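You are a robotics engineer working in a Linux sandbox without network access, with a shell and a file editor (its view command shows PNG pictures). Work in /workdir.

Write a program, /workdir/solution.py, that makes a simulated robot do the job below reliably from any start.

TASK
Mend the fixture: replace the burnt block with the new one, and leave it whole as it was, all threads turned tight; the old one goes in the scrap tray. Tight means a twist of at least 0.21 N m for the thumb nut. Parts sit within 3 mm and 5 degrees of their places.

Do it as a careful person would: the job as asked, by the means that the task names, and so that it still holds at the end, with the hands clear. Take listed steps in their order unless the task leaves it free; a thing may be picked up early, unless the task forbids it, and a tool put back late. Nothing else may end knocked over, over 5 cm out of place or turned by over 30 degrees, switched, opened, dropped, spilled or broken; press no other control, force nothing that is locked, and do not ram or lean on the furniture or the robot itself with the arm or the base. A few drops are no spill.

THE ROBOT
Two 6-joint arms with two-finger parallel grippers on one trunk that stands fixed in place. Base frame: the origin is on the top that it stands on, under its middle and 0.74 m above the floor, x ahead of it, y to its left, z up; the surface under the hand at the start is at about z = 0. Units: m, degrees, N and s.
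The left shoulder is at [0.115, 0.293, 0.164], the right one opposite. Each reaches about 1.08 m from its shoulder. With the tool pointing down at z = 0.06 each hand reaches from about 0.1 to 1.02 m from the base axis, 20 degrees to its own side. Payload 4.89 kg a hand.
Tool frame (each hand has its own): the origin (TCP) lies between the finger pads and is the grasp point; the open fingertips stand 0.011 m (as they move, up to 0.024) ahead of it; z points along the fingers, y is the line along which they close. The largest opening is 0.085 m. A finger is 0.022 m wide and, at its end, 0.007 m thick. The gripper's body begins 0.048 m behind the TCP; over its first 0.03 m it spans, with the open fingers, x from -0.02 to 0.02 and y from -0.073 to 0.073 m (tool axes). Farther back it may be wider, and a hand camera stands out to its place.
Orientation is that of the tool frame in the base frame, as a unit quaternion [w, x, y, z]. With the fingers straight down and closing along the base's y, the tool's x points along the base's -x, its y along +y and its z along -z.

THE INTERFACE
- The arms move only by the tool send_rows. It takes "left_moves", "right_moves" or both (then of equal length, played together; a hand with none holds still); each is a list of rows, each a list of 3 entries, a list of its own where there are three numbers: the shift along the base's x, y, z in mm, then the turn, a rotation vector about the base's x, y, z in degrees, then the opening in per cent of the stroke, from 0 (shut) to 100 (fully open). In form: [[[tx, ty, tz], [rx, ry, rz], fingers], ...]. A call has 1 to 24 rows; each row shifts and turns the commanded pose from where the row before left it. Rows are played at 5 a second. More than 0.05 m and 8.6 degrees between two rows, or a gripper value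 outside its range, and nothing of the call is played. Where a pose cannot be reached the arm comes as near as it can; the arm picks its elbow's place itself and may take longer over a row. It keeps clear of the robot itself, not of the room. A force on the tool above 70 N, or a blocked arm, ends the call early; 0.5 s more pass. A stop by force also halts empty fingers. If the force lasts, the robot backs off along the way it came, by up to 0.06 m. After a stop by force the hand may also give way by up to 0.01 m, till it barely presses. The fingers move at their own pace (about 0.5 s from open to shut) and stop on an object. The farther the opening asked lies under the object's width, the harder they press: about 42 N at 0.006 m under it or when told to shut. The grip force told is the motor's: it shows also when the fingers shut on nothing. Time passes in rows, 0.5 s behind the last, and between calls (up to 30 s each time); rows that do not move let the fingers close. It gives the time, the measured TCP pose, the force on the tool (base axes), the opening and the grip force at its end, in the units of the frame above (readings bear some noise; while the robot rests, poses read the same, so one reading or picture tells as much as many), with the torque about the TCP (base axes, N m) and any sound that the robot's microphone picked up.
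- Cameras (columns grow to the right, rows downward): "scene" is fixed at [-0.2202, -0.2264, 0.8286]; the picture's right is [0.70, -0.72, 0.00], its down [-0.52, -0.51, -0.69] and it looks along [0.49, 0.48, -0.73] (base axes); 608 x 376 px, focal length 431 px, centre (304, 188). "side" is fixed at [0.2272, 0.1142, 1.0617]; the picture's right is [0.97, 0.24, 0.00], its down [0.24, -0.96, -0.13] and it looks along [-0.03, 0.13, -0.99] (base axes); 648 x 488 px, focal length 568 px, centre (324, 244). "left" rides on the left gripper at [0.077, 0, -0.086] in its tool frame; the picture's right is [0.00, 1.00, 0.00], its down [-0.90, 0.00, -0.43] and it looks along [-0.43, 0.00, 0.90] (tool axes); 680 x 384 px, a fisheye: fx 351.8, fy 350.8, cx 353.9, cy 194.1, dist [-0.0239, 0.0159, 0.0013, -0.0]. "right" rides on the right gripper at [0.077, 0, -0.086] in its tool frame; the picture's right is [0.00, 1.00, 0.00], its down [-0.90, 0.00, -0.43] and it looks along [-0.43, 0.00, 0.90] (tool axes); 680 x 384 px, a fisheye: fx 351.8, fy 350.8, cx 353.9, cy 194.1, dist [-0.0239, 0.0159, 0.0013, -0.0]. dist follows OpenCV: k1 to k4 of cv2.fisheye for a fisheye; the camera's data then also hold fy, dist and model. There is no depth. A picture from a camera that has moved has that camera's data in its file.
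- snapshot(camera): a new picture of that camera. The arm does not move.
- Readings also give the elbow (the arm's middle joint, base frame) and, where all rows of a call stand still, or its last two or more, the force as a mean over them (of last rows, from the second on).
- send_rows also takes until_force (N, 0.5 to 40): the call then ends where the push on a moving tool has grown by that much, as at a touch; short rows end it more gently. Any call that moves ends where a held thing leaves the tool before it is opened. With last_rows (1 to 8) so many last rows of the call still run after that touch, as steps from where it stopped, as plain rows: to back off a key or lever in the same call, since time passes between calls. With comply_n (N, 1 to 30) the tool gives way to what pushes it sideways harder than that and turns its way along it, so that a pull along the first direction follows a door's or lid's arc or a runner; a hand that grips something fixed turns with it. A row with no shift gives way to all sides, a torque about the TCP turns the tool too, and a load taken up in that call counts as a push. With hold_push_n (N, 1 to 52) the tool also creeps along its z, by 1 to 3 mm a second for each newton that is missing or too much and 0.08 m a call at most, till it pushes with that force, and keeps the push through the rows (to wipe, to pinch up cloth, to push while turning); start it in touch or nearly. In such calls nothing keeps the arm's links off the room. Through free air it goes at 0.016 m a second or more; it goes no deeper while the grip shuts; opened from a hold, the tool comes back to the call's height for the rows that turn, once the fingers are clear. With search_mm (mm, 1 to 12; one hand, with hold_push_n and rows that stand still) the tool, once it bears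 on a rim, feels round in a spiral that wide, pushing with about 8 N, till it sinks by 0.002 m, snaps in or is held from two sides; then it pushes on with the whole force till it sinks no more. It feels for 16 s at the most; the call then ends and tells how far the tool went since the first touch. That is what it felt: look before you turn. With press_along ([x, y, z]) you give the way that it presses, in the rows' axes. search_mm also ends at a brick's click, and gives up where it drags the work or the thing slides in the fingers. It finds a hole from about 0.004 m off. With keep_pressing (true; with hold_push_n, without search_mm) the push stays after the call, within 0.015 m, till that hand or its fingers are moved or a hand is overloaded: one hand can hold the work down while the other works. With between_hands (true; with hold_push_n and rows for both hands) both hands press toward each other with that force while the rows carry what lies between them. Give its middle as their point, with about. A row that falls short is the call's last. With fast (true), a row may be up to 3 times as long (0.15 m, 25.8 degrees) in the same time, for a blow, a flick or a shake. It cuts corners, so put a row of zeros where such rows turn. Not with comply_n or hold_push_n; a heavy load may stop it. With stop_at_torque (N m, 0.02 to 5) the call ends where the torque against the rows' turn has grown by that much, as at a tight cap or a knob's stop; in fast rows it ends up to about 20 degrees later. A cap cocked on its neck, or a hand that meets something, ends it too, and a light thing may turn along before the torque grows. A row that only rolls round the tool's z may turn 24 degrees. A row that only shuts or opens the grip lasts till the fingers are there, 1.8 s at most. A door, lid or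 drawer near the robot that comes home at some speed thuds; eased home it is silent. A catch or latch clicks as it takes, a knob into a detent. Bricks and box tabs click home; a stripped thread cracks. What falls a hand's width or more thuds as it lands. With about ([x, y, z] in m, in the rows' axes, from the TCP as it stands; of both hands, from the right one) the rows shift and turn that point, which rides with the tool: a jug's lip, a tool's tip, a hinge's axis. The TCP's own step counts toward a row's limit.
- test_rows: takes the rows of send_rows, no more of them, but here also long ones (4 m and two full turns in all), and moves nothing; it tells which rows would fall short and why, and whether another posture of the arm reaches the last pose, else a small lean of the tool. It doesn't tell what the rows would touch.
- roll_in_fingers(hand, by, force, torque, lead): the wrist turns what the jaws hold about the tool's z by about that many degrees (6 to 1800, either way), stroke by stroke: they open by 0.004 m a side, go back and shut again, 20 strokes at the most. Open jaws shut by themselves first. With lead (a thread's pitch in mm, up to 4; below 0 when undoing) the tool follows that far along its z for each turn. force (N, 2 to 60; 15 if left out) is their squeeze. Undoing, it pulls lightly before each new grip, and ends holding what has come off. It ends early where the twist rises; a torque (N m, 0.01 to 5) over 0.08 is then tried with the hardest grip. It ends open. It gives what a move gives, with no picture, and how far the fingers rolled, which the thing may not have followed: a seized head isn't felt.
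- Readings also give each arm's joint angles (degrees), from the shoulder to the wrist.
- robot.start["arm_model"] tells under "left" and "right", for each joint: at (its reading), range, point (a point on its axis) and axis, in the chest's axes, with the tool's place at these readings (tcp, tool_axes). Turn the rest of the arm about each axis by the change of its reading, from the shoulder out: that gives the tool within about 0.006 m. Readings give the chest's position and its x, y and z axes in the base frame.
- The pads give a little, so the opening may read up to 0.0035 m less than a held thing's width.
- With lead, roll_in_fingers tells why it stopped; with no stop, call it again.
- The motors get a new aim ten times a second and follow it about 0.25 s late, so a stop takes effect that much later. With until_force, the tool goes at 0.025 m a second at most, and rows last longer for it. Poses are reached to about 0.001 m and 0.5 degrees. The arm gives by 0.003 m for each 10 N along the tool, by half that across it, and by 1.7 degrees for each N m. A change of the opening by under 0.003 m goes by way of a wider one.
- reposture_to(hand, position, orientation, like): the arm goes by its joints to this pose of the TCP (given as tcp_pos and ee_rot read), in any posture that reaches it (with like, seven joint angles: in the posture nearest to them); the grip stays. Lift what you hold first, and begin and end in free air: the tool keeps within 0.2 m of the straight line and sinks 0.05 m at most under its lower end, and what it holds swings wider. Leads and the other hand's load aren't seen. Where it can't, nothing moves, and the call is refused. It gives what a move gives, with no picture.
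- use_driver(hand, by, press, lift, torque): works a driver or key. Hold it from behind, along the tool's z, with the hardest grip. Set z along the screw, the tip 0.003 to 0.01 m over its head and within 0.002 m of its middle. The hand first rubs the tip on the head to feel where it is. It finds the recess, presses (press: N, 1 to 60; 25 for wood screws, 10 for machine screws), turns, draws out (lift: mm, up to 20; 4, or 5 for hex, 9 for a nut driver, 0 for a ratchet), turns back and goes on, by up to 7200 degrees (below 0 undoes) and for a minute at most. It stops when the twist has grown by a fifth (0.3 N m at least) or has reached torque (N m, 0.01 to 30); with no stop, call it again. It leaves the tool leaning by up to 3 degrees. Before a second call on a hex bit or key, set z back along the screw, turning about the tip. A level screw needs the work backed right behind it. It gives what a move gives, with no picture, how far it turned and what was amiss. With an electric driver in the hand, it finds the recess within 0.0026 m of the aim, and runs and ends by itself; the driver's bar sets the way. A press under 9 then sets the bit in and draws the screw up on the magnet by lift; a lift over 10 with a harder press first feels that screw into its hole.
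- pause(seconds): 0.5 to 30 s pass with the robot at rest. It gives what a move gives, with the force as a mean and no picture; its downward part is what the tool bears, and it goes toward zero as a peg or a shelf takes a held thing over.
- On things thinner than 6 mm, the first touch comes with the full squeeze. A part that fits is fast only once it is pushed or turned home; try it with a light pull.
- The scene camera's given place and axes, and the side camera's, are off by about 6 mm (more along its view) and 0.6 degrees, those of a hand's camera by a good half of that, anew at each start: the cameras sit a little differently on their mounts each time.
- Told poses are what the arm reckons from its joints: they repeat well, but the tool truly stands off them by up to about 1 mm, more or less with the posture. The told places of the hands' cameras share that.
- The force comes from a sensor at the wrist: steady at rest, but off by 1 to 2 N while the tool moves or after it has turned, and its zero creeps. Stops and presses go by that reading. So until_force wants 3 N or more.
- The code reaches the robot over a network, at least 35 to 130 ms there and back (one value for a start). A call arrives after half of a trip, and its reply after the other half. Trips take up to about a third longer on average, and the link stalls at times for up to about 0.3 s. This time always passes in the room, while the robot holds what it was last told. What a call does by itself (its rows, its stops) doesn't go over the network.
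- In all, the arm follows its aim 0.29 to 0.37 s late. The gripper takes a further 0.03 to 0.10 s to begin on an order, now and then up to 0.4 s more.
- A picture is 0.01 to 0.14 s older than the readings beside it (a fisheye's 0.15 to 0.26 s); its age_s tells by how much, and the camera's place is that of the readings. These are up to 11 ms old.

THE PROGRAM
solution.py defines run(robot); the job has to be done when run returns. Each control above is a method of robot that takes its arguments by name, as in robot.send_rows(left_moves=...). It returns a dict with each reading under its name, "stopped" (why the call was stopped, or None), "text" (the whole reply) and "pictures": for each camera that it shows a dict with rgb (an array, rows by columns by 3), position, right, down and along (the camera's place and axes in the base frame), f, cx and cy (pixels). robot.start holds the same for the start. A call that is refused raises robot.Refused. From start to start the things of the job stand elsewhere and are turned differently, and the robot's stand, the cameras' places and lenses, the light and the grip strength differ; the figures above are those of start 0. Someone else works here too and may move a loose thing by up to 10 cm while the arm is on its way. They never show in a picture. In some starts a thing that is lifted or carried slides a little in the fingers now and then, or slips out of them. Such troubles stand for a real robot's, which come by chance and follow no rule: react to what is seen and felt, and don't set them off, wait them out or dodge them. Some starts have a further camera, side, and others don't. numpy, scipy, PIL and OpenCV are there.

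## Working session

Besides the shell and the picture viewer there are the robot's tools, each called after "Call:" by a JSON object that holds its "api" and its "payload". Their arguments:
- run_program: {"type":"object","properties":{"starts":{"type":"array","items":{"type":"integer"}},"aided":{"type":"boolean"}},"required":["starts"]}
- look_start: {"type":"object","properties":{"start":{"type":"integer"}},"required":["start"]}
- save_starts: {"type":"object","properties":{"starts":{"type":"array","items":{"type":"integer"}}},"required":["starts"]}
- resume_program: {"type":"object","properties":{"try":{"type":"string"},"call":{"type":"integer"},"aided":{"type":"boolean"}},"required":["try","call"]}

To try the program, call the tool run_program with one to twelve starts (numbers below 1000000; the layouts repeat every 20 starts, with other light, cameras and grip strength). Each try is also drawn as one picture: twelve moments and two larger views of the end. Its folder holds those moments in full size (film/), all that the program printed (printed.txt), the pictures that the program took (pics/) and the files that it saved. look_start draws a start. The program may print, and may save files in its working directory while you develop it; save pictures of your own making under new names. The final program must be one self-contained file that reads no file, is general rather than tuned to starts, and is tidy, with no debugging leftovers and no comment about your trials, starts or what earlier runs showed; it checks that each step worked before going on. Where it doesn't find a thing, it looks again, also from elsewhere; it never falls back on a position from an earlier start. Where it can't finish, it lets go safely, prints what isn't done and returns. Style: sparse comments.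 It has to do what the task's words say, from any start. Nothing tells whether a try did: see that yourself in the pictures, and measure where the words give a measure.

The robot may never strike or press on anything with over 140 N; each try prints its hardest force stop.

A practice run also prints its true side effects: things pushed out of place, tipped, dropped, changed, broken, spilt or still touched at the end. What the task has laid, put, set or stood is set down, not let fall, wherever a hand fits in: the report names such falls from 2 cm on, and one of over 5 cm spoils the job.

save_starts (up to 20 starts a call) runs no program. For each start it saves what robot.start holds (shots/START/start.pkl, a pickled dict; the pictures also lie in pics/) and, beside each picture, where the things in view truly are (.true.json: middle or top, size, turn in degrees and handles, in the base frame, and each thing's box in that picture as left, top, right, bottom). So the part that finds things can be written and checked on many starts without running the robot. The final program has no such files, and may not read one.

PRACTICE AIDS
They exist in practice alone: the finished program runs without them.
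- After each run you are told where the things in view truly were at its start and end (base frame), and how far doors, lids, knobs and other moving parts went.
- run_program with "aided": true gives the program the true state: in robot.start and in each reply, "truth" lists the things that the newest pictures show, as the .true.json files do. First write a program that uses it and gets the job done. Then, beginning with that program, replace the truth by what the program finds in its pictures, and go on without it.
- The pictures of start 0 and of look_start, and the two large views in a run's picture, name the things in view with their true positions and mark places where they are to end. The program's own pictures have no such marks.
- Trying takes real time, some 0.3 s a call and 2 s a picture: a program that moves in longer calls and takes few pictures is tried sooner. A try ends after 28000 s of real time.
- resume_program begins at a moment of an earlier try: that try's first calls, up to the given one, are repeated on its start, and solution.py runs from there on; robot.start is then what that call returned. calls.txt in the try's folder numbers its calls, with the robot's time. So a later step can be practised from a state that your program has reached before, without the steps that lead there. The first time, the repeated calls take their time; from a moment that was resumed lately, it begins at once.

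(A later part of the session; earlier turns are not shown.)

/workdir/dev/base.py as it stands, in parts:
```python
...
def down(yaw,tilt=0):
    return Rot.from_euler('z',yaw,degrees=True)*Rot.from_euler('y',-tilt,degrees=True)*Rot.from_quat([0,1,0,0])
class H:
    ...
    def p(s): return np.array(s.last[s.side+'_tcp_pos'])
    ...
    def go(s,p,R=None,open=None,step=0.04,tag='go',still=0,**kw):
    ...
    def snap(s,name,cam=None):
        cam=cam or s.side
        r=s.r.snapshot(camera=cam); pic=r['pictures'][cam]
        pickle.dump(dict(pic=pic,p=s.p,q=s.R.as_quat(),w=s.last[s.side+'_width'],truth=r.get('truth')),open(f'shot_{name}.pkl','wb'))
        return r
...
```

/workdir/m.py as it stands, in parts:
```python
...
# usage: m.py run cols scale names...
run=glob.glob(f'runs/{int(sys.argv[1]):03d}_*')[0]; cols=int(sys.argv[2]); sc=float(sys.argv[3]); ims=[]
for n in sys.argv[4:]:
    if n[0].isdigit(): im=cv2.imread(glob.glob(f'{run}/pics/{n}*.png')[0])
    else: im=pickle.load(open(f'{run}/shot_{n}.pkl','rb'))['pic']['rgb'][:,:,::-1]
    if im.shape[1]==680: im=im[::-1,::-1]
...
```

Call:
{"api": "run_program", "payload": {"starts": [0,2,5,7,8,11,13,14,15,16,19,12], "aided": true}}

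```text
start 0: the program ran to its end; ended at 30 s after 33 calls; force stops 0; side effects: none; picture: runs/006_start0/film.png
truly, at the start (base frame, m): new block middle [0.131, 0.152, 0.012], turned 180.0 degrees; guide plate middle [0.24, 0.1, 0.045], turned -90.0 degrees; nest frame middle [0.24, 0.1, 0.055], turned -90.0 degrees; thumb nut middle [0.24, 0.158, 0.068], turned -90.0 degrees; thumb nut middle [0.24, 0.042, 0.068], turned -90.0 degrees; burnt block middle [0.24, 0.1, 0.034], turned -90.0 degrees; head scrap top [0.146, -0.023, 0.004], turned 5.0 degrees; fixture leaflet middle [0.523, 0.104, 0.133], turned -108.0 degrees
truly, at the end (base frame, m): new block middle [0.131, 0.152, 0.012], turned 180.0 degrees; guide plate middle [0.24, 0.1, 0.045], turned -90.0 degrees; nest frame middle [0.24, 0.1, 0.055], turned -90.0 degrees; thumb nut middle [0.24, 0.158, 0.068], turned -90.0 degrees; thumb nut middle [0.24, 0.042, 0.068], turned -90.0 degrees; burnt block middle [0.24, 0.1, 0.034], turned -90.0 degrees; head scrap top [0.146, -0.023, 0.004], turned 5.0 degrees; scrap tray middle [0.146, -0.023, 0.013], turned 5.0 degrees; fixture leaflet middle [0.523, 0.104, 0.133], turned -108.0 degrees
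tray -90 {'stopped': None, 'every row is in reach': ''}
tray 0 {'stopped': None, 'every row is in reach': ''}
tray 90 {'stopped': None, 'every row is in reach': ''}
tray 180 {'stopped': None, 'every row is in reach': ''}
block 0.0 right hand would fall short: row 1, 2 (row 1: the arm would meet the other arm; short by 0.011 m and 0.0 degrees; another posture of the arm reaches the last pose)
block 180.0 right hand would fall short: row 1, 2 (row 1: the arm would meet the other arm; short by 0.005 m and 7.0 degrees; another posture of the arm reaches the last pose)
roll t15 p[239.7 100.3 200.6] e[-0.1 0.1 -90.2] F[3.4 -7.0 -5.0] T[1.04 0.48 0.14] w85.2 g0  
roll t18 p[239.8 100.0 124.7] e[0.0 0.1 0.1] F[-0.5 0.2 0.2] T[-0.03 -0.07 0.03] w85.2 g0  
roll t20 p[239.6 100.0 125.9] e[0.2 0.0 89.8] F[-3.7 6.8 5.5] T[-1.00 -0.57 -0.09] w85.2 g0  
roll t23 p[240.9 99.9 124.5] e[-0.1 -0.2 -180.0] F[-5.2 9.6 7.5] T[-1.41 -0.76 -0.11] w85.2 g0  
roll t27 p[240.3 100.3 125.0] e[-0.3 0.1 -0.1] F[0.0 0.1 -0.1] T[-0.01 0.00 0.01] w85.2 g0

start 2: the program ran to its end; ended at 27 s after 33 calls; force stops 0; side effects: none; picture: runs/006_start2/film.png
truly, at the start (base frame, m): new block middle [0.485, 0.116, 0.012], turned -101.0 degrees; guide plate middle [0.34, 0.15, 0.045], turned -90.0 degrees; nest frame middle [0.34, 0.15, 0.055], turned -90.0 degrees; thumb nut middle [0.34, 0.208, 0.068], turned -90.0 degrees; thumb nut middle [0.34, 0.092, 0.068], turned -90.0 degrees; burnt block middle [0.34, 0.15, 0.034], turned -90.0 degrees; head scrap top [0.247, -0.082, 0.004], turned 123.0 degrees; fixture leaflet middle [0.671, 0.1, 0.133], turned -87.0 degrees; scrap tray middle [0.247, -0.082, 0.013], turned 123.0 degrees
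truly, at the end (base frame, m): new block middle [0.485, 0.116, 0.012], turned -101.0 degrees; guide plate middle [0.34, 0.15, 0.045], turned -90.0 degrees; nest frame middle [0.34, 0.15, 0.055], turned -90.0 degrees; thumb nut middle [0.34, 0.208, 0.068], turned -90.0 degrees; thumb nut middle [0.34, 0.092, 0.068], turned -90.0 degrees; burnt block middle [0.34, 0.15, 0.034], turned -90.0 degrees; head scrap top [0.247, -0.082, 0.004], turned 123.0 degrees; fixture leaflet middle [0.671, 0.1, 0.133], turned -87.0 degrees; scrap tray middle [0.247, -0.082, 0.013], turned 123.0 degrees
tray -90 {'stopped': None, 'every row is in reach': ''}
tray 0 {'stopped': None, 'every row is in reach': ''}
tray 90 {'stopped': None, 'every row is in reach': ''}
tray 180 {'stopped': None, 'every row is in reach': ''}
block -101.0 every row is in reach
block 79.0 every row is in reach
roll t12 p[340.4 150.0 200.6] e[-0.2 0.1 -90.1] F[-4.5 1.5 3.1] T[-0.19 -0.61 -0.05] w85.2 g0  
roll t15 p[339.8 150.1 125.2] e[0.2 -0.0 0.2] F[0.3 0.1 0.1] T[0.00 0.03 0.03] w85.2 g0  
roll t18 p[340.2 149.6 125.1] e[0.2 -0.1 90.3] F[5.5 -1.6 -3.0] T[0.22 0.73 0.10] w85.2 g0  
roll t20 p[340.0 150.3 125.0] e[-0.2 -0.1 -179.9] F[7.7 -2.4 -4.0] T[0.35 1.03 0.12] w85.2 g0  
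roll t24 p[340.1 150.3 124.8] e[0.1 0.2 -0.5] F[0.9 0.0 0.2] T[0.00 0.13 0.02] w85.2 g0

start 5: the program ran to its end; ended at 28 s after 33 calls; force stops 0; side effects: none; picture: runs/006_start5/film.png
truly, at the start (base frame, m): new block middle [0.368, -0.073, 0.012], turned 11.0 degrees; guide plate middle [0.29, 0.05, 0.045], turned -90.0 degrees; nest frame middle [0.29, 0.05, 0.055], turned -90.0 degrees; thumb nut middle [0.29, 0.108, 0.068], turned -90.0 degrees; thumb nut middle [0.29, -0.008, 0.068], turned -90.0 degrees; burnt block middle [0.29, 0.05, 0.034], turned -90.0 degrees; head scrap top [0.236, -0.145, 0.004], turned 72.0 degrees; fixture leaflet middle [0.529, -0.018, 0.133], turned -95.0 degrees
truly, at the end (base frame, m): new block middle [0.368, -0.073, 0.012], turned 11.0 degrees; guide plate middle [0.29, 0.05, 0.045], turned -90.0 degrees; nest frame middle [0.29, 0.05, 0.055], turned -90.0 degrees; thumb nut middle [0.29, 0.108, 0.068], turned -90.0 degrees; thumb nut middle [0.29, -0.008, 0.068], turned -90.0 degrees; burnt block middle [0.29, 0.05, 0.034], turned -90.0 degrees; head scrap top [0.236, -0.145, 0.004], turned 72.0 degrees; fixture leaflet middle [0.529, -0.018, 0.133], turned -95.0 degrees; scrap tray middle [0.236, -0.145, 0.013], turned 72.0 degrees
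tray -90 {'stopped': None, 'every row is in reach': ''}
tray 0 {'stopped': None, 'every row is in reach': ''}
tray 90 {'stopped': None, 'every row is in reach': ''}
tray 180 {'stopped': None, 'every row is in reach': ''}
block 11.0 every row is in reach
block 191.0 every row is in reach
roll t13 p[289.5 49.8 199.3] e[0.2 -0.2 -90.2] F[2.8 -2.7 0.5] T[0.22 0.41 -0.05] w85.1 g0  
roll t16 p[290.3 50.5 125.6] e[-0.1 0.3 0.1] F[0.1 -0.1 0.5] T[0.00 0.00 0.00] w85.1 g0  
roll t18 p[290.7 49.8 124.3] e[-0.2 -0.2 90.2] F[-2.0 3.1 0.7] T[-0.26 -0.28 0.05] w85.1 g0  
roll t21 p[289.1 50.1 125.2] e[0.3 -0.2 179.9] F[-3.1 4.5 0.9] T[-0.39 -0.42 0.07] w85.1 g0  
roll t24 p[290.8 49.9 125.2] e[-0.2 0.1 -0.0] F[-0.1 0.0 0.5] T[-0.02 0.00 -0.02] w85.1 g0

start 7: the program ran to its end; ended at 31 s after 33 calls; force stops 0; side effects: none; picture: runs/006_start7/film.png
truly, at the start (base frame, m): new block middle [0.185, -0.046, 0.012], turned -37.0 degrees; guide plate middle [0.29, 0.0, 0.045], turned -90.0 degrees; nest frame middle [0.29, 0.0, 0.055], turned -90.0 degrees; thumb nut middle [0.29, 0.058, 0.068], turned -90.0 degrees; thumb nut middle [0.29, -0.058, 0.068], turned -90.0 degrees; burnt block middle [0.29, 0.0, 0.034], turned -90.0 degrees; head scrap top [0.202, -0.291, 0.004], turned 74.0 degrees; fixture leaflet middle [0.499, 0.04, 0.133], turned -98.0 degrees
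truly, at the end (base frame, m): new block middle [0.185, -0.046, 0.012], turned -37.0 degrees; guide plate middle [0.29, 0.0, 0.045], turned -90.0 degrees; nest frame middle [0.29, 0.0, 0.055], turned -90.0 degrees; thumb nut middle [0.29, 0.058, 0.068], turned -90.0 degrees; thumb nut middle [0.29, -0.058, 0.068], turned -90.0 degrees; burnt block middle [0.29, 0.0, 0.034], turned -90.0 degrees; head scrap top [0.202, -0.291, 0.004], turned 74.0 degrees; scrap tray middle [0.202, -0.291, 0.013], turned 74.0 degrees; fixture leaflet middle [0.499, 0.04, 0.133], turned -98.0 degrees
tray -90 {'stopped': None, 'right hand would fall short': "row 2 (row 2: the arm would meet the robot's body; short by 0.163 m and 0.0 degrees; no clear posture reaches the last pose from here; it does with the tool turned by [0.0, 15.0, 0.0] degrees about the base axes)"}
tray 0 {'stopped': None, 'right hand would fall short': "row 2 (row 2: the arm would meet the robot's body; short by 0.113 m and 0.0 degrees; no clear posture reaches the last pose from here; it does with the tool turned by [-11.0, 11.0, 0.0] degrees about the base axes)"}
tray 90 {'stopped': None, 'right hand would fall short': "row 2 (row 2: the arm would meet the robot's body; short by 0.163 m and 0.0 degrees; no clear posture reaches the last pose from here; it does with the tool turned by [-11.0, -11.0, 0.0] degrees about the base axes)"}
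tray 180 {'stopped': None, 'right hand would fall short': 'row 1, 2 (row 1: joint 6 at its end (1 is at the shoulder); short by 0.007 m and 3.0 degrees; another posture of the arm reaches the last pose)'}
block -37.0 every row is in reach
block 143.0 every row is in reach
roll t15 p[290.4 -0.0 200.4] e[0.1 -0.1 -90.2] F[2.1 1.4 0.7] T[-0.22 0.37 -0.14] w85.3 g0  
roll t18 p[290.4 -0.7 124.9] e[0.2 0.3 0.3] F[0.0 0.2 0.1] T[-0.02 0.00 0.00] w85.3 g0  
roll t20 p[290.1 0.5 124.6] e[-0.2 -0.2 90.1] F[-1.9 -0.9 -0.5] T[0.17 -0.35 0.13] w85.3 g0  
roll t23 p[290.1 0.1 125.8] e[0.2 0.0 179.9] F[-3.4 -1.4 -0.8] T[0.24 -0.57 0.19] w85.3 g0  
roll t27 p[289.6 -0.1 124.5] e[-0.1 0.0 0.1] F[0.1 0.1 0.2] T[-0.02 0.01 0.00] w85.3 g0

start 8: the program ran to its end; ended at 30 s after 33 calls; force stops 0; side effects: none; picture: runs/006_start8/film.png
truly, at the start (base frame, m): new block middle [0.393, 0.171, 0.012], turned 177.0 degrees; guide plate middle [0.29, 0.1, 0.045], turned -90.0 degrees; nest frame middle [0.29, 0.1, 0.055], turned -90.0 degrees; thumb nut middle [0.29, 0.158, 0.068], turned -90.0 degrees; thumb nut middle [0.29, 0.042, 0.068], turned -90.0 degrees; burnt block middle [0.29, 0.1, 0.034], turned -90.0 degrees; head scrap top [0.211, -0.073, 0.004], turned 132.0 degrees; fixture leaflet middle [0.552, 0.185, 0.133], turned -89.0 degrees
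truly, at the end (base frame, m): new block middle [0.393, 0.171, 0.012], turned 177.0 degrees; guide plate middle [0.29, 0.1, 0.045], turned -90.0 degrees; nest frame middle [0.29, 0.1, 0.055], turned -90.0 degrees; thumb nut middle [0.29, 0.158, 0.068], turned -90.0 degrees; thumb nut middle [0.29, 0.042, 0.068], turned -90.0 degrees; burnt block middle [0.29, 0.1, 0.034], turned -90.0 degrees; head scrap top [0.211, -0.073, 0.004], turned 132.0 degrees; fixture leaflet middle [0.552, 0.185, 0.133], turned -89.0 degrees; scrap tray middle [0.211, -0.073, 0.013], turned 132.0 degrees
tray -90 {'stopped': None, 'every row is in reach': ''}
tray 0 {'stopped': None, 'every row is in reach': ''}
tray 90 {'stopped': None, 'every row is in reach': ''}
tray 180 {'stopped': None, 'every row is in reach': ''}
block -3.0 every row is in reach
block 177.0 every row is in reach
roll t14 p[290.3 100.8 200.2] e[-0.1 0.1 -90.0] F[0.8 -3.4 -2.2] T[0.51 0.06 0.10] w85.3 g0  
roll t17 p[289.8 99.7 124.6] e[0.3 0.0 -0.1] F[-0.1 0.1 0.6] T[-0.01 -0.01 -0.01] w85.3 g0  
roll t20 p[290.1 100.3 125.5] e[-0.0 -0.3 90.2] F[-1.2 3.3 3.1] T[-0.50 -0.11 -0.12] w85.3 g0  
roll t23 p[290.1 100.0 125.0] e[-0.2 0.1 179.7] F[-1.3 4.7 4.2] T[-0.72 -0.08 -0.16] w85.3 g0  
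roll t26 p[290.1 100.1 124.8] e[0.1 0.0 0.0] F[-0.1 0.2 0.5] T[-0.03 -0.02 -0.02] w85.3 g0

start 11: the program ran to its end; ended at 28 s after 33 calls; force stops 0; side effects: none; picture: runs/006_start11/film.png
truly, at the start (base frame, m): new block middle [0.264, 0.038, 0.012], turned -168.0 degrees; guide plate middle [0.34, 0.05, 0.045], turned -90.0 degrees; nest frame middle [0.34, 0.05, 0.055], turned -90.0 degrees; thumb nut middle [0.34, 0.108, 0.068], turned -90.0 degrees; thumb nut middle [0.34, -0.008, 0.068], turned -90.0 degrees; burnt block middle [0.34, 0.05, 0.034], turned -90.0 degrees; head scrap top [0.292, -0.138, 0.004], turned 155.0 degrees; fixture leaflet middle [0.579, 0.018, 0.133], turned -70.0 degrees; scrap tray middle [0.292, -0.138, 0.013], turned 155.0 degrees
truly, at the end (base frame, m): new block middle [0.264, 0.038, 0.012], turned -168.0 degrees; guide plate middle [0.34, 0.05, 0.045], turned -90.0 degrees; nest frame middle [0.34, 0.05, 0.055], turned -90.0 degrees; thumb nut middle [0.34, 0.108, 0.068], turned -90.0 degrees; thumb nut middle [0.34, -0.008, 0.068], turned -90.0 degrees; burnt block middle [0.34, 0.05, 0.034], turned -90.0 degrees; head scrap top [0.292, -0.138, 0.004], turned 155.0 degrees; scrap tray middle [0.292, -0.138, 0.013], turned 155.0 degrees; fixture leaflet middle [0.579, 0.018, 0.133], turned -70.0 degrees
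tray -90 {'stopped': None, 'every row is in reach': ''}
tray 0 {'stopped': None, 'every row is in reach': ''}
tray 90 {'stopped': None, 'every row is in reach': ''}
tray 180 {'stopped': None, 'every row is in reach': ''}
block 12.0 every row is in reach
block 192.0 every row is in reach
roll t13 p[340.0 49.7 200.6] e[0.2 -0.1 -90.0] F[-0.8 2.2 -1.5] T[-0.35 -0.07 0.05] w85.1 g0  
roll t16 p[340.1 50.4 124.9] e[-0.2 0.1 -0.2] F[0.3 -0.3 0.0] T[0.04 0.03 0.01] w85.1 g0  
roll t18 p[339.8 50.3 124.6] e[0.2 -0.1 90.2] F[0.9 -2.6 1.4] T[0.41 0.11 -0.05] w85.1 g0  
roll t21 p[340.4 49.7 125.6] e[-0.0 0.1 179.8] F[1.0 -3.5 1.8] T[0.53 0.11 -0.06] w85.1 g0  
roll t25 p[339.8 50.0 124.3] e[-0.2 -0.2 -0.2] F[0.0 0.4 -0.2] T[-0.04 0.02 0.00] w85.1 g0

start 13: the program ran to its end; ended at 30 s after 33 calls; force stops 0; side effects: none; picture: runs/006_start13/film.png
truly, at the start (base frame, m): new block middle [0.191, -0.206, 0.012], turned -106.0 degrees; guide plate middle [0.34, 0.05, 0.045], turned -90.0 degrees; nest frame middle [0.34, 0.05, 0.055], turned -90.0 degrees; thumb nut middle [0.34, 0.108, 0.068], turned -90.0 degrees; thumb nut middle [0.34, -0.008, 0.068], turned -90.0 degrees; burnt block middle [0.34, 0.05, 0.034], turned -90.0 degrees; head scrap top [0.349, -0.139, 0.004], turned 8.0 degrees; fixture leaflet middle [0.635, -0.048, 0.133], turned -95.0 degrees; scrap tray middle [0.349, -0.139, 0.013], turned 8.0 degrees
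truly, at the end (base frame, m): new block middle [0.191, -0.206, 0.012], turned -106.0 degrees; guide plate middle [0.34, 0.05, 0.045], turned -90.0 degrees; nest frame middle [0.34, 0.05, 0.055], turned -90.0 degrees; thumb nut middle [0.34, 0.108, 0.068], turned -90.0 degrees; thumb nut middle [0.34, -0.008, 0.068], turned -90.0 degrees; burnt block middle [0.34, 0.05, 0.034], turned -90.0 degrees; head scrap top [0.349, -0.139, 0.004], turned 8.0 degrees; scrap tray middle [0.349, -0.139, 0.013], turned 8.0 degrees
tray -90 {'stopped': None, 'every row is in reach': ''}
tray 0 {'stopped': None, 'every row is in reach': ''}
tray 90 {'stopped': None, 'every row is in reach': ''}
tray 180 {'stopped': None, 'every row is in reach': ''}
block -106.0 every row is in reach
block 74.0 every row is in reach
roll t14 p[340.1 49.6 199.6] e[0.3 0.2 -90.5] F[3.9 0.4 -4.5] T[0.07 0.56 0.08] w85.1 g0  
roll t16 p[340.2 49.8 125.4] e[-0.1 0.1 0.6] F[0.4 -0.1 0.7] T[0.00 0.05 0.00] w85.1 g0  
roll t19 p[340.1 49.8 125.4] e[-0.1 -0.1 89.9] F[-4.2 -0.7 4.9] T[-0.02 -0.62 -0.07] w85.1 g0  
roll t22 p[340.0 50.1 124.3] e[-0.0 -0.2 -179.7] F[-6.7 -0.3 7.1] T[-0.11 -0.97 -0.09] w85.1 g0  
roll t25 p[339.9 50.1 125.2] e[-0.1 0.1 -0.5] F[-0.4 -0.5 0.6] T[0.08 -0.07 0.00] w85.1 g0

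start 14: the program ran to its end; ended at 30 s after 33 calls; force stops 0; side effects: none; picture: runs/006_start14/film.png
truly, at the start (base frame, m): new block middle [0.286, -0.159, 0.012], turned 72.0 degrees; guide plate middle [0.34, 0.05, 0.045], turned -90.0 degrees; nest frame middle [0.34, 0.05, 0.055], turned -90.0 degrees; thumb nut middle [0.34, 0.108, 0.068], turned -90.0 degrees; thumb nut middle [0.34, -0.008, 0.068], turned -90.0 degrees; burnt block middle [0.34, 0.05, 0.034], turned -90.0 degrees; head scrap top [0.187, 0.019, 0.004], turned -55.0 degrees; fixture leaflet middle [0.553, 0.051, 0.133], turned -89.0 degrees
truly, at the end (base frame, m): new block middle [0.286, -0.159, 0.012], turned 72.0 degrees; guide plate middle [0.34, 0.05, 0.045], turned -90.0 degrees; nest frame middle [0.34, 0.05, 0.055], turned -90.0 degrees; thumb nut middle [0.34, 0.108, 0.068], turned -90.0 degrees; thumb nut middle [0.34, -0.008, 0.068], turned -90.0 degrees; burnt block middle [0.34, 0.05, 0.034], turned -90.0 degrees; head scrap top [0.187, 0.019, 0.004], turned -55.0 degrees; scrap tray middle [0.187, 0.019, 0.013], turned -55.0 degrees; fixture leaflet middle [0.553, 0.051, 0.133], turned -89.0 degrees
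tray -90 {'stopped': None, 'every row is in reach': ''}
tray 0 {'stopped': None, 'every row is in reach': ''}
tray 90 {'stopped': None, 'every row is in reach': ''}
tray 180 {'stopped': None, 'every row is in reach': ''}
block -108.0 every row is in reach
block 72.0 every row is in reach
roll t14 p[340.3 49.6 200.4] e[0.0 0.0 -90.2] F[0.0 -1.2 1.3] T[0.17 -0.08 0.11] w85.1 g0  
roll t16 p[340.4 49.9 124.8] e[0.3 -0.1 0.2] F[0.2 0.1 0.1] T[-0.03 0.02 0.01] w85.1 g0  
roll t19 p[339.6 50.5 125.2] e[0.0 0.0 90.0] F[1.0 1.5 -1.6] T[-0.23 0.22 -0.11] w85.1 g0  
roll t22 p[339.9 49.6 125.0] e[0.1 -0.0 -179.8] F[0.8 1.8 -2.0] T[-0.26 0.23 -0.15] w85.1 g0  
roll t26 p[340.0 50.8 125.1] e[-0.1 -0.1 -0.1] F[0.2 0.2 -0.3] T[-0.03 0.02 0.00] w85.1 g0

start 15: the program ran to its end; ended at 32 s after 33 calls; force stops 0; side effects: none; picture: runs/006_start15/film.png
truly, at the start (base frame, m): new block middle [0.164, -0.141, 0.012], turned 74.0 degrees; guide plate middle [0.24, 0.0, 0.045], turned -90.0 degrees; nest frame middle [0.24, 0.0, 0.055], turned -90.0 degrees; thumb nut middle [0.24, 0.058, 0.068], turned -90.0 degrees; thumb nut middle [0.24, -0.058, 0.068], turned -90.0 degrees; burnt block middle [0.24, 0.0, 0.034], turned -90.0 degrees; head scrap top [0.168, -0.277, 0.004], turned -116.0 degrees; fixture leaflet middle [0.49, -0.075, 0.133], turned -101.0 degrees
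truly, at the end (base frame, m): new block middle [0.164, -0.141, 0.012], turned 74.0 degrees; guide plate middle [0.24, 0.0, 0.045], turned -90.0 degrees; nest frame middle [0.24, 0.0, 0.055], turned -90.0 degrees; thumb nut middle [0.24, 0.058, 0.068], turned -90.0 degrees; thumb nut middle [0.24, -0.058, 0.068], turned -90.0 degrees; burnt block middle [0.24, 0.0, 0.034], turned -90.0 degrees; head scrap top [0.168, -0.277, 0.004], turned -116.0 degrees; scrap tray middle [0.168, -0.277, 0.013], turned -116.0 degrees; fixture leaflet middle [0.49, -0.075, 0.133], turned -101.0 degrees
tray -90 {'stopped': None, 'right hand would fall short': "row 1, 2 (row 1: the arm would meet the robot's body; short by 0.015 m and 5.0 degrees; no clear posture reaches the last pose from here; it does with the tool turned by [-11.0, -11.0, 0.0] degrees about the base axes)"}
tray 0 {'stopped': None, 'right hand would fall short': "row 2 (row 2: the arm would meet the robot's body; short by 0.123 m and 0.0 degrees; no clear posture reaches the last pose from here; it does with the tool turned by [-30.0, 0.0, 0.0] degrees about the base axes)"}
tray 90 {'stopped': None, 'right hand would fall short': "row 1, 2 (row 1: the arm would meet the robot's body; short by 0.014 m and 4.0 degrees; no clear posture reaches the last pose from here; it does with the tool turned by [-11.0, -11.0, 0.0] degrees about the base axes)"}
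tray 180 {'stopped': None, 'right hand would fall short': "row 2 (row 2: the arm would meet the robot's body; short by 0.102 m and 0.0 degrees; no clear posture reaches the last pose from here; it does with the tool turned by [-11.0, -11.0, 0.0] degrees about the base axes)"}
block -106.0 every row is in reach
block 74.0 every row is in reach
roll t15 p[240.3 -0.3 200.0] e[0.2 -0.0 -89.8] F[2.3 1.1 0.3] T[-0.18 0.32 -0.04] w85.2 g0  
roll t18 p[239.6 -0.1 124.9] e[0.0 0.0 0.1] F[-0.4 0.4 0.7] T[-0.07 -0.05 0.00] w85.2 g0  
roll t21 p[239.8 0.3 125.8] e[0.0 0.0 89.8] F[-3.1 -1.0 0.3] T[0.16 -0.43 0.03] w85.2 g0  
roll t24 p[239.6 0.0 124.5] e[0.1 0.0 179.8] F[-5.1 -1.7 0.9] T[0.29 -0.70 0.05] w85.2 g0  
roll t28 p[240.8 -0.1 125.2] e[-0.1 0.1 -0.0] F[0.0 0.0 0.1] T[0.00 0.02 -0.01] w85.2 g0

start 16: the program ran to its end; ended at 29 s after 33 calls; force stops 0; side effects: none; picture: runs/006_start16/film.png
truly, at the start (base frame, m): new block middle [0.152, 0.053, 0.012], turned 170.0 degrees; guide plate middle [0.29, 0.15, 0.045], turned -90.0 degrees; nest frame middle [0.29, 0.15, 0.055], turned -90.0 degrees; thumb nut middle [0.29, 0.208, 0.068], turned -90.0 degrees; thumb nut middle [0.29, 0.092, 0.068], turned -90.0 degrees; burnt block middle [0.29, 0.15, 0.034], turned -90.0 degrees; head scrap top [0.334, -0.105, 0.004], turned -103.0 degrees; fixture leaflet middle [0.492, 0.28, 0.133], turned -85.0 degrees; scrap tray middle [0.334, -0.105, 0.013], turned -103.0 degrees
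truly, at the end (base frame, m): new block middle [0.152, 0.053, 0.012], turned 170.0 degrees; guide plate middle [0.29, 0.15, 0.045], turned -90.0 degrees; nest frame middle [0.29, 0.15, 0.055], turned -90.0 degrees; thumb nut middle [0.29, 0.208, 0.068], turned -90.0 degrees; thumb nut middle [0.29, 0.092, 0.068], turned -90.0 degrees; burnt block middle [0.29, 0.15, 0.034], turned -90.0 degrees; head scrap top [0.334, -0.105, 0.004], turned -103.0 degrees; scrap tray middle [0.334, -0.105, 0.013], turned -103.0 degrees; fixture leaflet middle [0.492, 0.28, 0.133], turned -85.0 degrees
tray -90 {'stopped': None, 'every row is in reach': ''}
tray 0 {'stopped': None, 'every row is in reach': ''}
tray 90 {'stopped': None, 'every row is in reach': ''}
tray 180 {'stopped': None, 'every row is in reach': ''}
block -10.0 every row is in reach
block 170.0 every row is in reach
roll t14 p[289.2 150.5 200.3] e[0.3 -0.3 -90.3] F[0.8 -0.7 0.4] T[0.15 0.16 0.09] w85.1 g0  
roll t17 p[290.7 150.0 124.8] e[0.2 0.2 0.1] F[-0.1 0.2 0.1] T[-0.03 -0.02 0.00] w85.1 g0  
roll t19 p[289.7 150.0 124.7] e[-0.1 -0.1 89.8] F[-0.9 1.3 -0.4] T[-0.22 -0.19 -0.09] w85.1 g0  
roll t22 p[289.6 150.0 125.4] e[0.0 -0.1 179.9] F[-1.5 1.7 -0.4] T[-0.28 -0.29 -0.13] w85.1 g0  
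roll t26 p[290.0 150.0 125.2] e[0.1 -0.0 0.1] F[0.0 0.2 -0.1] T[-0.02 0.00 0.00] w85.1 g0

start 19: the program ran to its end; ended at 29 s after 33 calls; force stops 0; side effects: none; picture: runs/006_start19/film.png
truly, at the start (base frame, m): new block middle [0.153, 0.076, 0.012], turned -64.0 degrees; guide plate middle [0.34, 0.2, 0.045], turned -90.0 degrees; nest frame middle [0.34, 0.2, 0.055], turned -90.0 degrees; thumb nut middle [0.34, 0.258, 0.068], turned -90.0 degrees; thumb nut middle [0.34, 0.142, 0.068], turned -90.0 degrees; burnt block middle [0.34, 0.2, 0.034], turned -90.0 degrees; head scrap top [0.31, -0.146, 0.004], turned -87.0 degrees; fixture leaflet middle [0.579, 0.223, 0.133], turned -89.0 degrees; scrap tray middle [0.31, -0.146, 0.013], turned -87.0 degrees
truly, at the end (base frame, m): new block middle [0.153, 0.076, 0.012], turned -64.0 degrees; guide plate middle [0.34, 0.2, 0.045], turned -90.0 degrees; nest frame middle [0.34, 0.2, 0.055], turned -90.0 degrees; thumb nut middle [0.34, 0.258, 0.068], turned -90.0 degrees; thumb nut middle [0.34, 0.142, 0.068], turned -90.0 degrees; burnt block middle [0.34, 0.2, 0.034], turned -90.0 degrees; head scrap top [0.31, -0.146, 0.004], turned -87.0 degrees; scrap tray middle [0.31, -0.146, 0.013], turned -87.0 degrees; fixture leaflet middle [0.579, 0.223, 0.133], turned -89.0 degrees
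tray -90 {'stopped': None, 'every row is in reach': ''}
tray 0 {'stopped': None, 'every row is in reach': ''}
tray 90 {'stopped': None, 'every row is in reach': ''}
tray 180 {'stopped': None, 'every row is in reach': ''}
block -64.0 every row is in reach
block 116.0 every row is in reach
roll t14 p[339.8 200.3 200.2] e[0.1 -0.2 -90.2] F[3.9 -1.7 0.2] T[0.23 0.58 -0.03] w85.2 g0  
roll t16 p[340.4 200.0 125.4] e[0.2 0.1 0.5] F[-0.4 0.8 0.3] T[-0.12 -0.05 0.01] w85.2 g0  
roll t19 p[340.2 199.9 124.9] e[0.0 0.2 90.2] F[-5.5 2.5 1.0] T[-0.33 -0.80 0.03] w85.2 g0  
roll t22 p[340.0 200.0 125.0] e[0.1 0.0 -180.0] F[-6.5 2.7 0.6] T[-0.37 -0.95 0.03] w85.2 g0  
roll t25 p[340.0 200.0 124.9] e[-0.3 -0.2 -0.1] F[-0.5 0.0 -0.1] T[0.01 -0.06 -0.02] w85.2 g0

start 12: the program ran to its end; ended at 30 s after 33 calls; force stops 0; side effects: none; picture: runs/006_start12/film.png
truly, at the start (base frame, m): new block middle [0.331, -0.017, 0.012], turned 27.0 degrees; guide plate middle [0.34, 0.15, 0.045], turned -90.0 degrees; nest frame middle [0.34, 0.15, 0.055], turned -90.0 degrees; thumb nut middle [0.34, 0.208, 0.068], turned -90.0 degrees; thumb nut middle [0.34, 0.092, 0.068], turned -90.0 degrees; burnt block middle [0.34, 0.15, 0.034], turned -90.0 degrees; head scrap top [0.368, -0.181, 0.004], turned -98.0 degrees; fixture leaflet middle [0.554, 0.15, 0.133], turned -76.0 degrees; scrap tray middle [0.368, -0.181, 0.013], turned -98.0 degrees
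truly, at the end (base frame, m): new block middle [0.331, -0.017, 0.012], turned 27.0 degrees; guide plate middle [0.34, 0.15, 0.045], turned -90.0 degrees; nest frame middle [0.34, 0.15, 0.055], turned -90.0 degrees; thumb nut middle [0.34, 0.208, 0.068], turned -90.0 degrees; thumb nut middle [0.34, 0.092, 0.068], turned -90.0 degrees; burnt block middle [0.34, 0.15, 0.034], turned -90.0 degrees; head scrap top [0.368, -0.181, 0.004], turned -98.0 degrees; scrap tray middle [0.368, -0.181, 0.013], turned -98.0 degrees; fixture leaflet middle [0.554, 0.15, 0.133], turned -76.0 degrees
tray -90 {'stopped': None, 'every row is in reach': ''}
tray 0 {'stopped': None, 'every row is in reach': ''}
tray 90 {'stopped': None, 'every row is in reach': ''}
tray 180 {'stopped': None, 'every row is in reach': ''}
block 27.0 every row is in reach
block 207.0 every row is in reach
roll t14 p[340.1 149.5 200.0] e[-0.2 0.1 -90.1] F[3.3 1.4 -0.3] T[-0.23 0.58 -0.01] w85.3 g0  
roll t17 p[340.4 150.0 125.4] e[0.5 -0.1 0.1] F[0.3 0.0 0.1] T[0.03 0.07 -0.01] w85.3 g0  
roll t20 p[339.7 150.6 125.4] e[-0.1 -0.2 90.2] F[-3.3 -1.4 0.4] T[0.26 -0.55 0.02] w85.3 g0  
roll t22 p[340.1 149.5 124.9] e[0.0 0.1 -179.7] F[-4.3 -2.2 0.4] T[0.39 -0.73 0.04] w85.3 g0  
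roll t26 p[340.6 150.3 124.8] e[-0.3 0.1 -0.0] F[0.0 0.4 0.0] T[-0.03 0.02 0.00] w85.3 g0
```

```bash
cd /workdir; cat > mm.py <<'E'
import sys,pickle,cv2,numpy as np,glob
# usage: mm.py run cols scale names...
cols=int(sys.argv[2]); sc=float(sys.argv[3]); ims=[]
for run in sorted(glob.glob(f'runs/{int(sys.argv[1]):03d}_*'),key=lambda r:int(r.split('start')[1])):
  for n in sys.argv[4:]:
    im=pickle.load(open(f'{run}/shot_{n}.pkl','rb'))['pic']['rgb'][::-1,::-1,::-1]
    im=cv2.resize(np.ascontiguousarray(im),(int(680*sc),int(384*sc)),interpolation=cv2.INTER_AREA); cv2.putText(im,run.split('start')[1]+n,(5,20),0,0.6,(0,255,255),2); ims.append(im)
while len(ims)%cols: ims.append(ims[0]*0)
cv2.imwrite('v/m.png',np.vstack([np.hstack(ims[i:i+cols]) for i in range(0,len(ims),cols)]))
E
python3 mm.py 6 4 0.7 s0 c90
```

```text
(no output)
```

View /workdir/v/m.png

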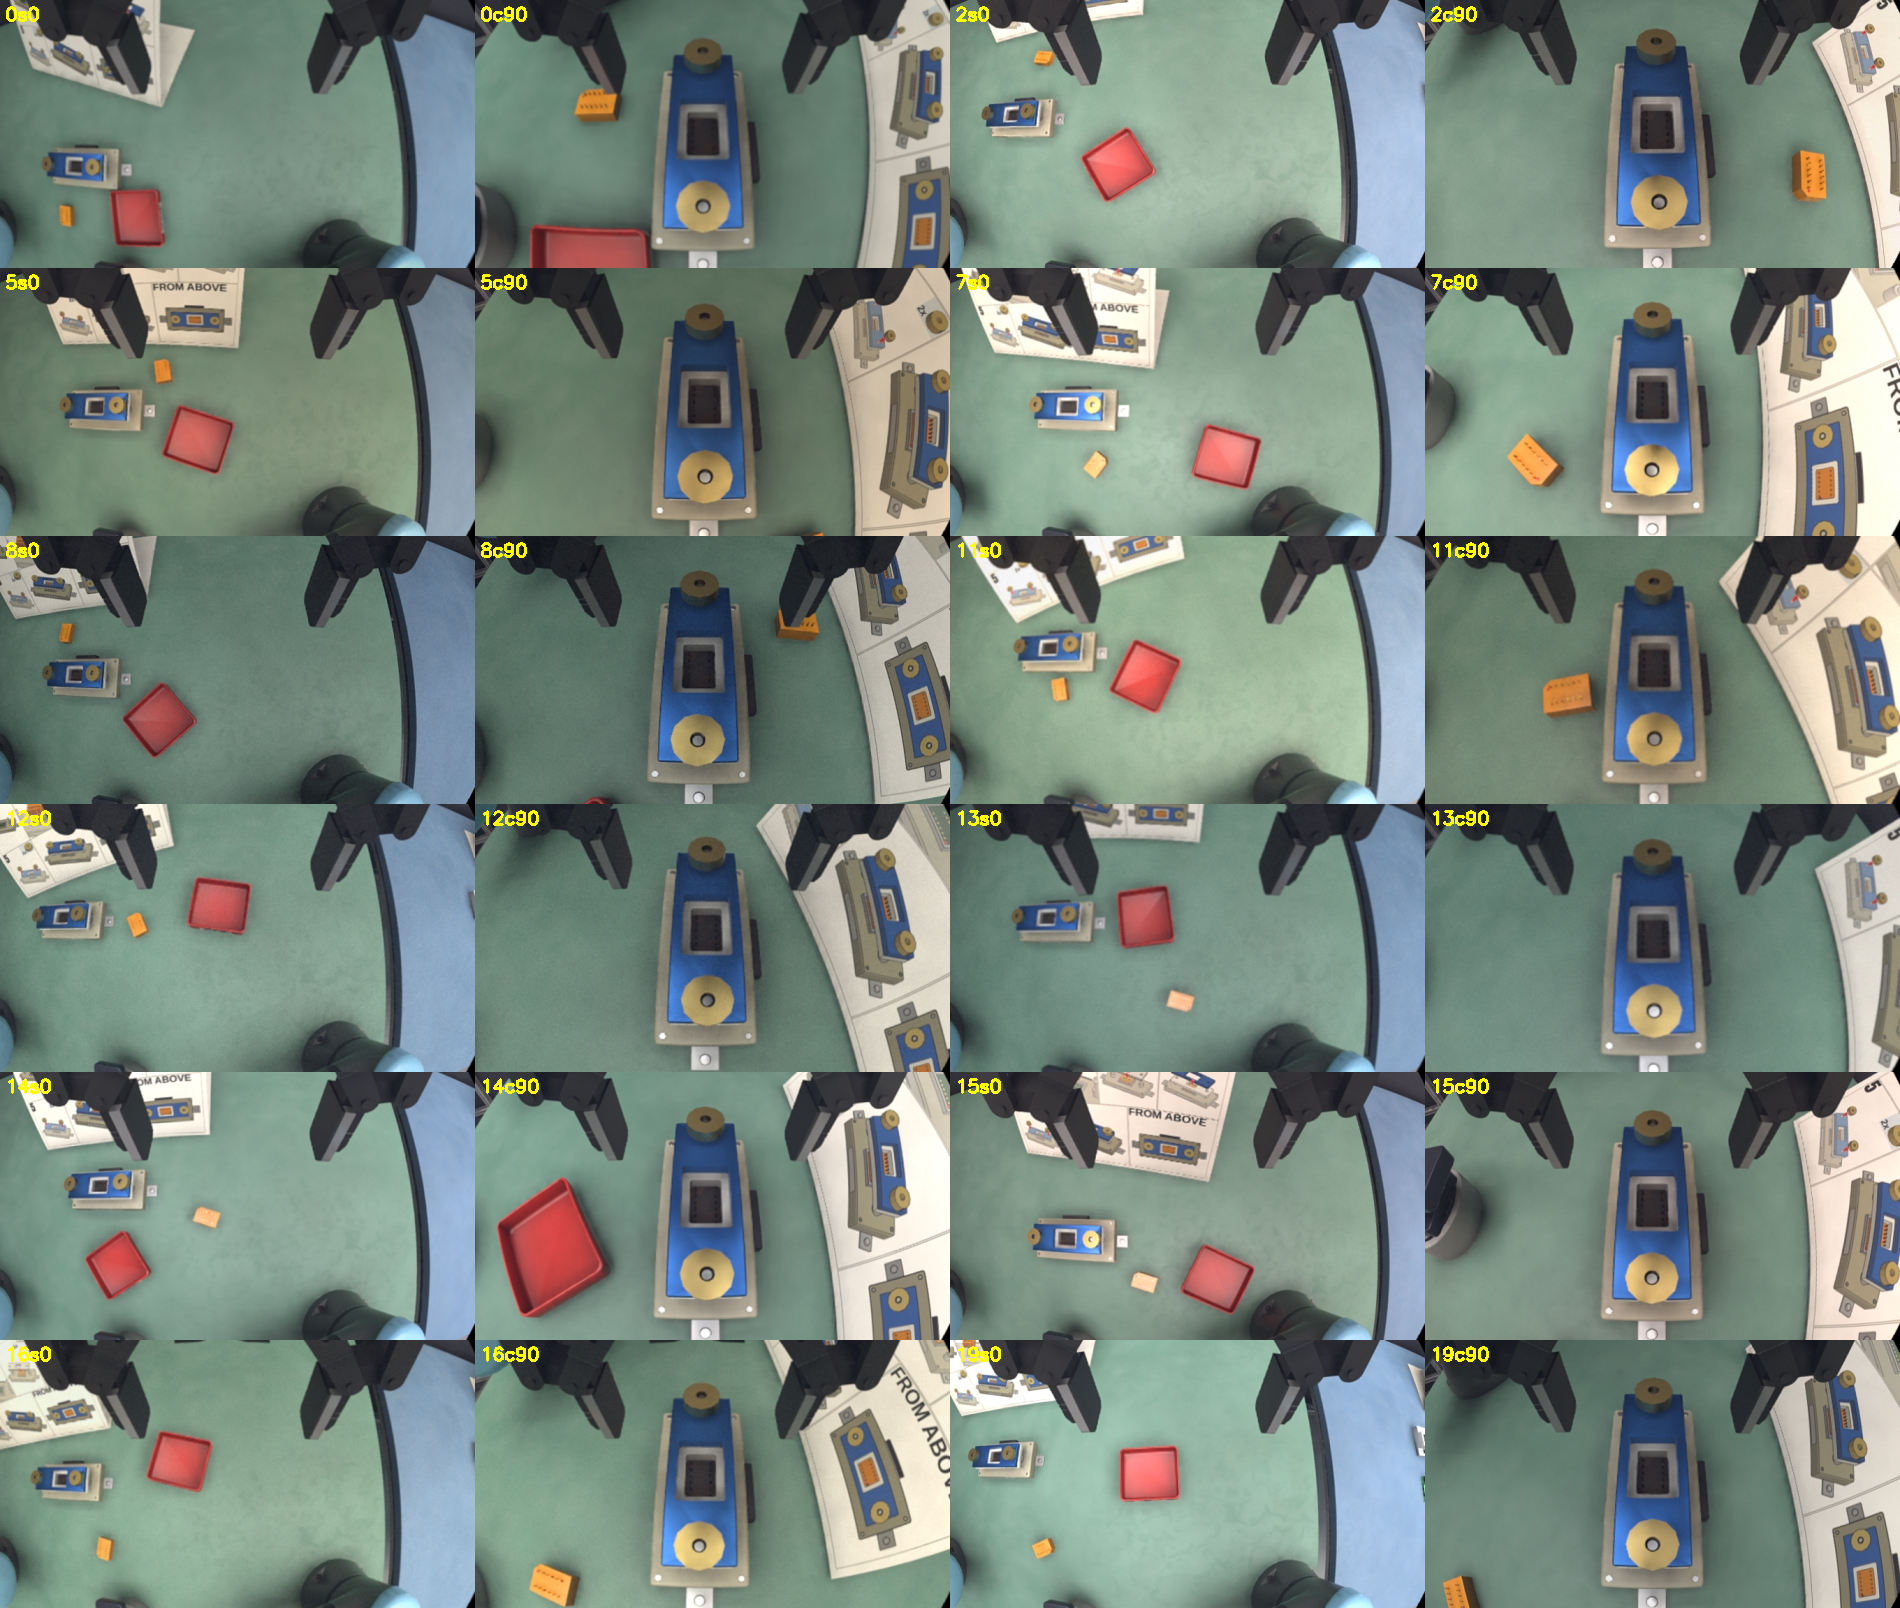

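```bash
cd /workdir; cat > dev/e6.py <<'E'
def test(h,p,y,via=0.13):
    j1=h.last[h.side+'_joint angles'][0]
    a=np.array([p[0],p[1],via])
    r=h.r.test_rows(**{h.side+'_moves':[[((a-h.p)*1000).tolist(),[0,0,y],50],[[0,0,(p[2]-via)*1000],Z,50]]})
    t=r['text']
    return '.' if 'every row' in t else 'o' if 'other arm' in t else 'b' if 'body' in t else 'j' if 'joint' in t else '?'
def run(robot):
    r=H(robot,'right'); l=H(robot,'left'); st=robot.start
    k={0.5097:0,0.4846:1,0.6013:2,0.6773:3}[st['left_tcp_pos'][0]]
    park=[[0.58,-0.33,0.48],[0.36,-0.24,0.55],[0.27,-0.17,0.62],[0.40,-0.10,0.6]][k]
    l.go([l.p[0],l.p[1],0.38],step=0.048)
    r.last=l.last
    r.go([r.p[0],r.p[1],0.48],step=0.048); r.go(park,step=0.048); l.last=r.last
    l.go([0.28,0.2,0.36],down(0,-15)); l.snap('s'); l.go([0.3,0.1,0.14],down(0)); l.go([0.3,0.0,0.14],down(0))
    f=open('map.txt','w'); print(l.last['text'],file=f)
    l.snap('sc','scene'); l.snap('si','side')
    for x in (0.25,0.21,0.17,0.13,0.09):
        print(x,' '.join(''.join(test(l,[x,y,0.03],a) for a in (-180,-90,0,90)) for y in (0.28,0.22,0.16,0.08,0,-0.08,-0.16,-0.22,-0.28,-0.34)),file=f)
    l.go([0.3,0.0,0.14],down(-90)); print(l.last['text'],file=f); l.snap('sc2','scene'); l.snap('si2','side')
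    f.close()
E
cat dev/base.py dev/e6.py > solution.py
cat > ortho.py <<'E'
import pickle,cv2,numpy as np
def proj(pic,P):
    q=(P-pic['position'])@np.array([pic['right'],pic['down'],pic['along']]).T
    r=np.hypot(q[...,0],q[...,1]); t=np.arctan2(r,q[...,2]); k=pic['dist']
    s=t*(1+k[0]*t**2+k[1]*t**4+k[2]*t**6+k[3]*t**8)/r
    return (pic['f']*s*q[...,0]+pic['cx']).astype('f4'),(pic['fy']*s*q[...,1]+pic['cy']).astype('f4')
out=[]
for run,n,c,z in (('004','Plaid',(0.1307,0.1305),0.01),('004','Glaid',(0.23,0.1106),0.01),('004','e90',(0.34,0.1),0.022),('004','e90',(0.34,0.1),0.028),('004','c90',(0.34,0.1),0.076),('004','Kabove',(0.34,0.1),0.040)):
    pic=pickle.load(open(f'runs/{run}_start4/shot_{n}.pkl','rb'))['pic']
    X,Y=np.meshgrid(np.arange(300,-300,-1)*0.0002,np.arange(500,-500,-1)*0.0002,indexing='ij')
    im=cv2.remap(pic['rgb'],*proj(pic,np.dstack([X+c[0],Y+c[1],X*0+z])),cv2.INTER_CUBIC)[:,:,::-1].copy()
    for i in range(0,1000,50):
        for j in range(0,600,50): cv2.circle(im,(i,j),1,(0,0,255),-1)
    out.append(im)
cv2.imwrite('v/m.png',np.vstack([np.hstack(out[i:i+2]) for i in (0,2,4)]))
E
python3 ortho.py
```

```text
(no output)
```

Call:
{"api": "run_program", "payload": {"starts": [0,1,2,3], "aided": true}}

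```text
start 0: the program ran to its end; ended at 26 s after 212 calls; force stops 0; side effects: none; picture: runs/007_start0/film.png
truly, at the start (base frame, m): new block middle [0.131, 0.152, 0.012], turned 180.0 degrees; guide plate middle [0.24, 0.1, 0.045], turned -90.0 degrees; nest frame middle [0.24, 0.1, 0.055], turned -90.0 degrees; thumb nut middle [0.24, 0.158, 0.068], turned -90.0 degrees; thumb nut middle [0.24, 0.042, 0.068], turned -90.0 degrees; burnt block middle [0.24, 0.1, 0.034], turned -90.0 degrees; head scrap top [0.146, -0.023, 0.004], turned 5.0 degrees; fixture leaflet middle [0.523, 0.104, 0.133], turned -108.0 degrees
truly, at the end (base frame, m): new block middle [0.131, 0.152, 0.012], turned 180.0 degrees; guide plate middle [0.24, 0.1, 0.045], turned -90.0 degrees; nest frame middle [0.24, 0.1, 0.055], turned -90.0 degrees; thumb nut middle [0.24, 0.158, 0.068], turned -90.0 degrees; thumb nut middle [0.24, 0.042, 0.068], turned -90.0 degrees; burnt block middle [0.24, 0.1, 0.034], turned -90.0 degrees; head scrap top [0.146, -0.023, 0.004], turned 5.0 degrees; scrap tray middle [0.146, -0.023, 0.013], turned 5.0 degrees; fixture leaflet middle [0.523, 0.104, 0.133], turned -108.0 degrees

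start 1: the program ran to its end; ended at 37 s after 212 calls; force stops 0; side effects: none; picture: runs/007_start1/film.png
truly, at the start (base frame, m): new block middle [0.311, -0.014, 0.012], turned 54.0 degrees; guide plate middle [0.29, 0.15, 0.045], turned -90.0 degrees; nest frame middle [0.29, 0.15, 0.055], turned -90.0 degrees; thumb nut middle [0.29, 0.208, 0.068], turned -90.0 degrees; thumb nut middle [0.29, 0.092, 0.068], turned -90.0 degrees; burnt block middle [0.29, 0.15, 0.034], turned -90.0 degrees; head scrap top [0.217, -0.173, 0.004], turned 166.0 degrees; fixture leaflet middle [0.53, 0.053, 0.133], turned -104.0 degrees; scrap tray middle [0.217, -0.173, 0.013], turned 166.0 degrees
truly, at the end (base frame, m): new block middle [0.311, -0.014, 0.012], turned 54.0 degrees; guide plate middle [0.29, 0.15, 0.045], turned -90.0 degrees; nest frame middle [0.29, 0.15, 0.055], turned -90.0 degrees; thumb nut middle [0.29, 0.208, 0.068], turned -90.0 degrees; thumb nut middle [0.29, 0.092, 0.068], turned -90.0 degrees; burnt block middle [0.29, 0.15, 0.034], turned -90.0 degrees; head scrap top [0.217, -0.173, 0.004], turned 166.0 degrees; scrap tray middle [0.217, -0.173, 0.013], turned 166.0 degrees; fixture leaflet middle [0.53, 0.053, 0.133], turned -104.0 degrees

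start 2: the program ran to its end; ended at 25 s after 212 calls; force stops 0; side effects: none; picture: runs/007_start2/film.png
truly, at the start (base frame, m): new block middle [0.485, 0.116, 0.012], turned -101.0 degrees; guide plate middle [0.34, 0.15, 0.045], turned -90.0 degrees; nest frame middle [0.34, 0.15, 0.055], turned -90.0 degrees; thumb nut middle [0.34, 0.208, 0.068], turned -90.0 degrees; thumb nut middle [0.34, 0.092, 0.068], turned -90.0 degrees; burnt block middle [0.34, 0.15, 0.034], turned -90.0 degrees; head scrap top [0.247, -0.082, 0.004], turned 123.0 degrees; fixture leaflet middle [0.671, 0.1, 0.133], turned -87.0 degrees; scrap tray middle [0.247, -0.082, 0.013], turned 123.0 degrees
truly, at the end (base frame, m): new block middle [0.485, 0.116, 0.012], turned -101.0 degrees; guide plate middle [0.34, 0.15, 0.045], turned -90.0 degrees; nest frame middle [0.34, 0.15, 0.055], turned -90.0 degrees; thumb nut middle [0.34, 0.208, 0.068], turned -90.0 degrees; thumb nut middle [0.34, 0.092, 0.068], turned -90.0 degrees; burnt block middle [0.34, 0.15, 0.034], turned -90.0 degrees; head scrap top [0.247, -0.082, 0.004], turned 123.0 degrees; scrap tray middle [0.247, -0.082, 0.013], turned 123.0 degrees; fixture leaflet middle [0.671, 0.1, 0.133], turned -87.0 degrees

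start 3: the program ran to its end; ended at 42 s after 212 calls; force stops 0; side effects: none; picture: runs/007_start3/film.png
truly, at the start (base frame, m): new block middle [0.233, 0.159, 0.012], turned 74.0 degrees; guide plate middle [0.29, 0.0, 0.045], turned -90.0 degrees; nest frame middle [0.29, 0.0, 0.055], turned -90.0 degrees; thumb nut middle [0.29, 0.058, 0.068], turned -90.0 degrees; thumb nut middle [0.29, -0.058, 0.068], turned -90.0 degrees; burnt block middle [0.29, 0.0, 0.034], turned -90.0 degrees; head scrap top [0.28, -0.191, 0.004], turned 50.0 degrees; fixture leaflet middle [0.55, 0.037, 0.133], turned -106.0 degrees; scrap tray middle [0.28, -0.191, 0.013], turned 50.0 degrees
truly, at the end (base frame, m): new block middle [0.233, 0.159, 0.012], turned 74.0 degrees; guide plate middle [0.29, 0.0, 0.045], turned -90.0 degrees; nest frame middle [0.29, 0.0, 0.055], turned -90.0 degrees; thumb nut middle [0.29, 0.058, 0.068], turned -90.0 degrees; thumb nut middle [0.29, -0.058, 0.068], turned -90.0 degrees; burnt block middle [0.29, 0.0, 0.034], turned -90.0 degrees; head scrap top [0.28, -0.191, 0.004], turned 50.0 degrees; scrap tray middle [0.28, -0.191, 0.013], turned 50.0 degrees; fixture leaflet middle [0.55, 0.037, 0.133], turned -106.0 degrees
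```

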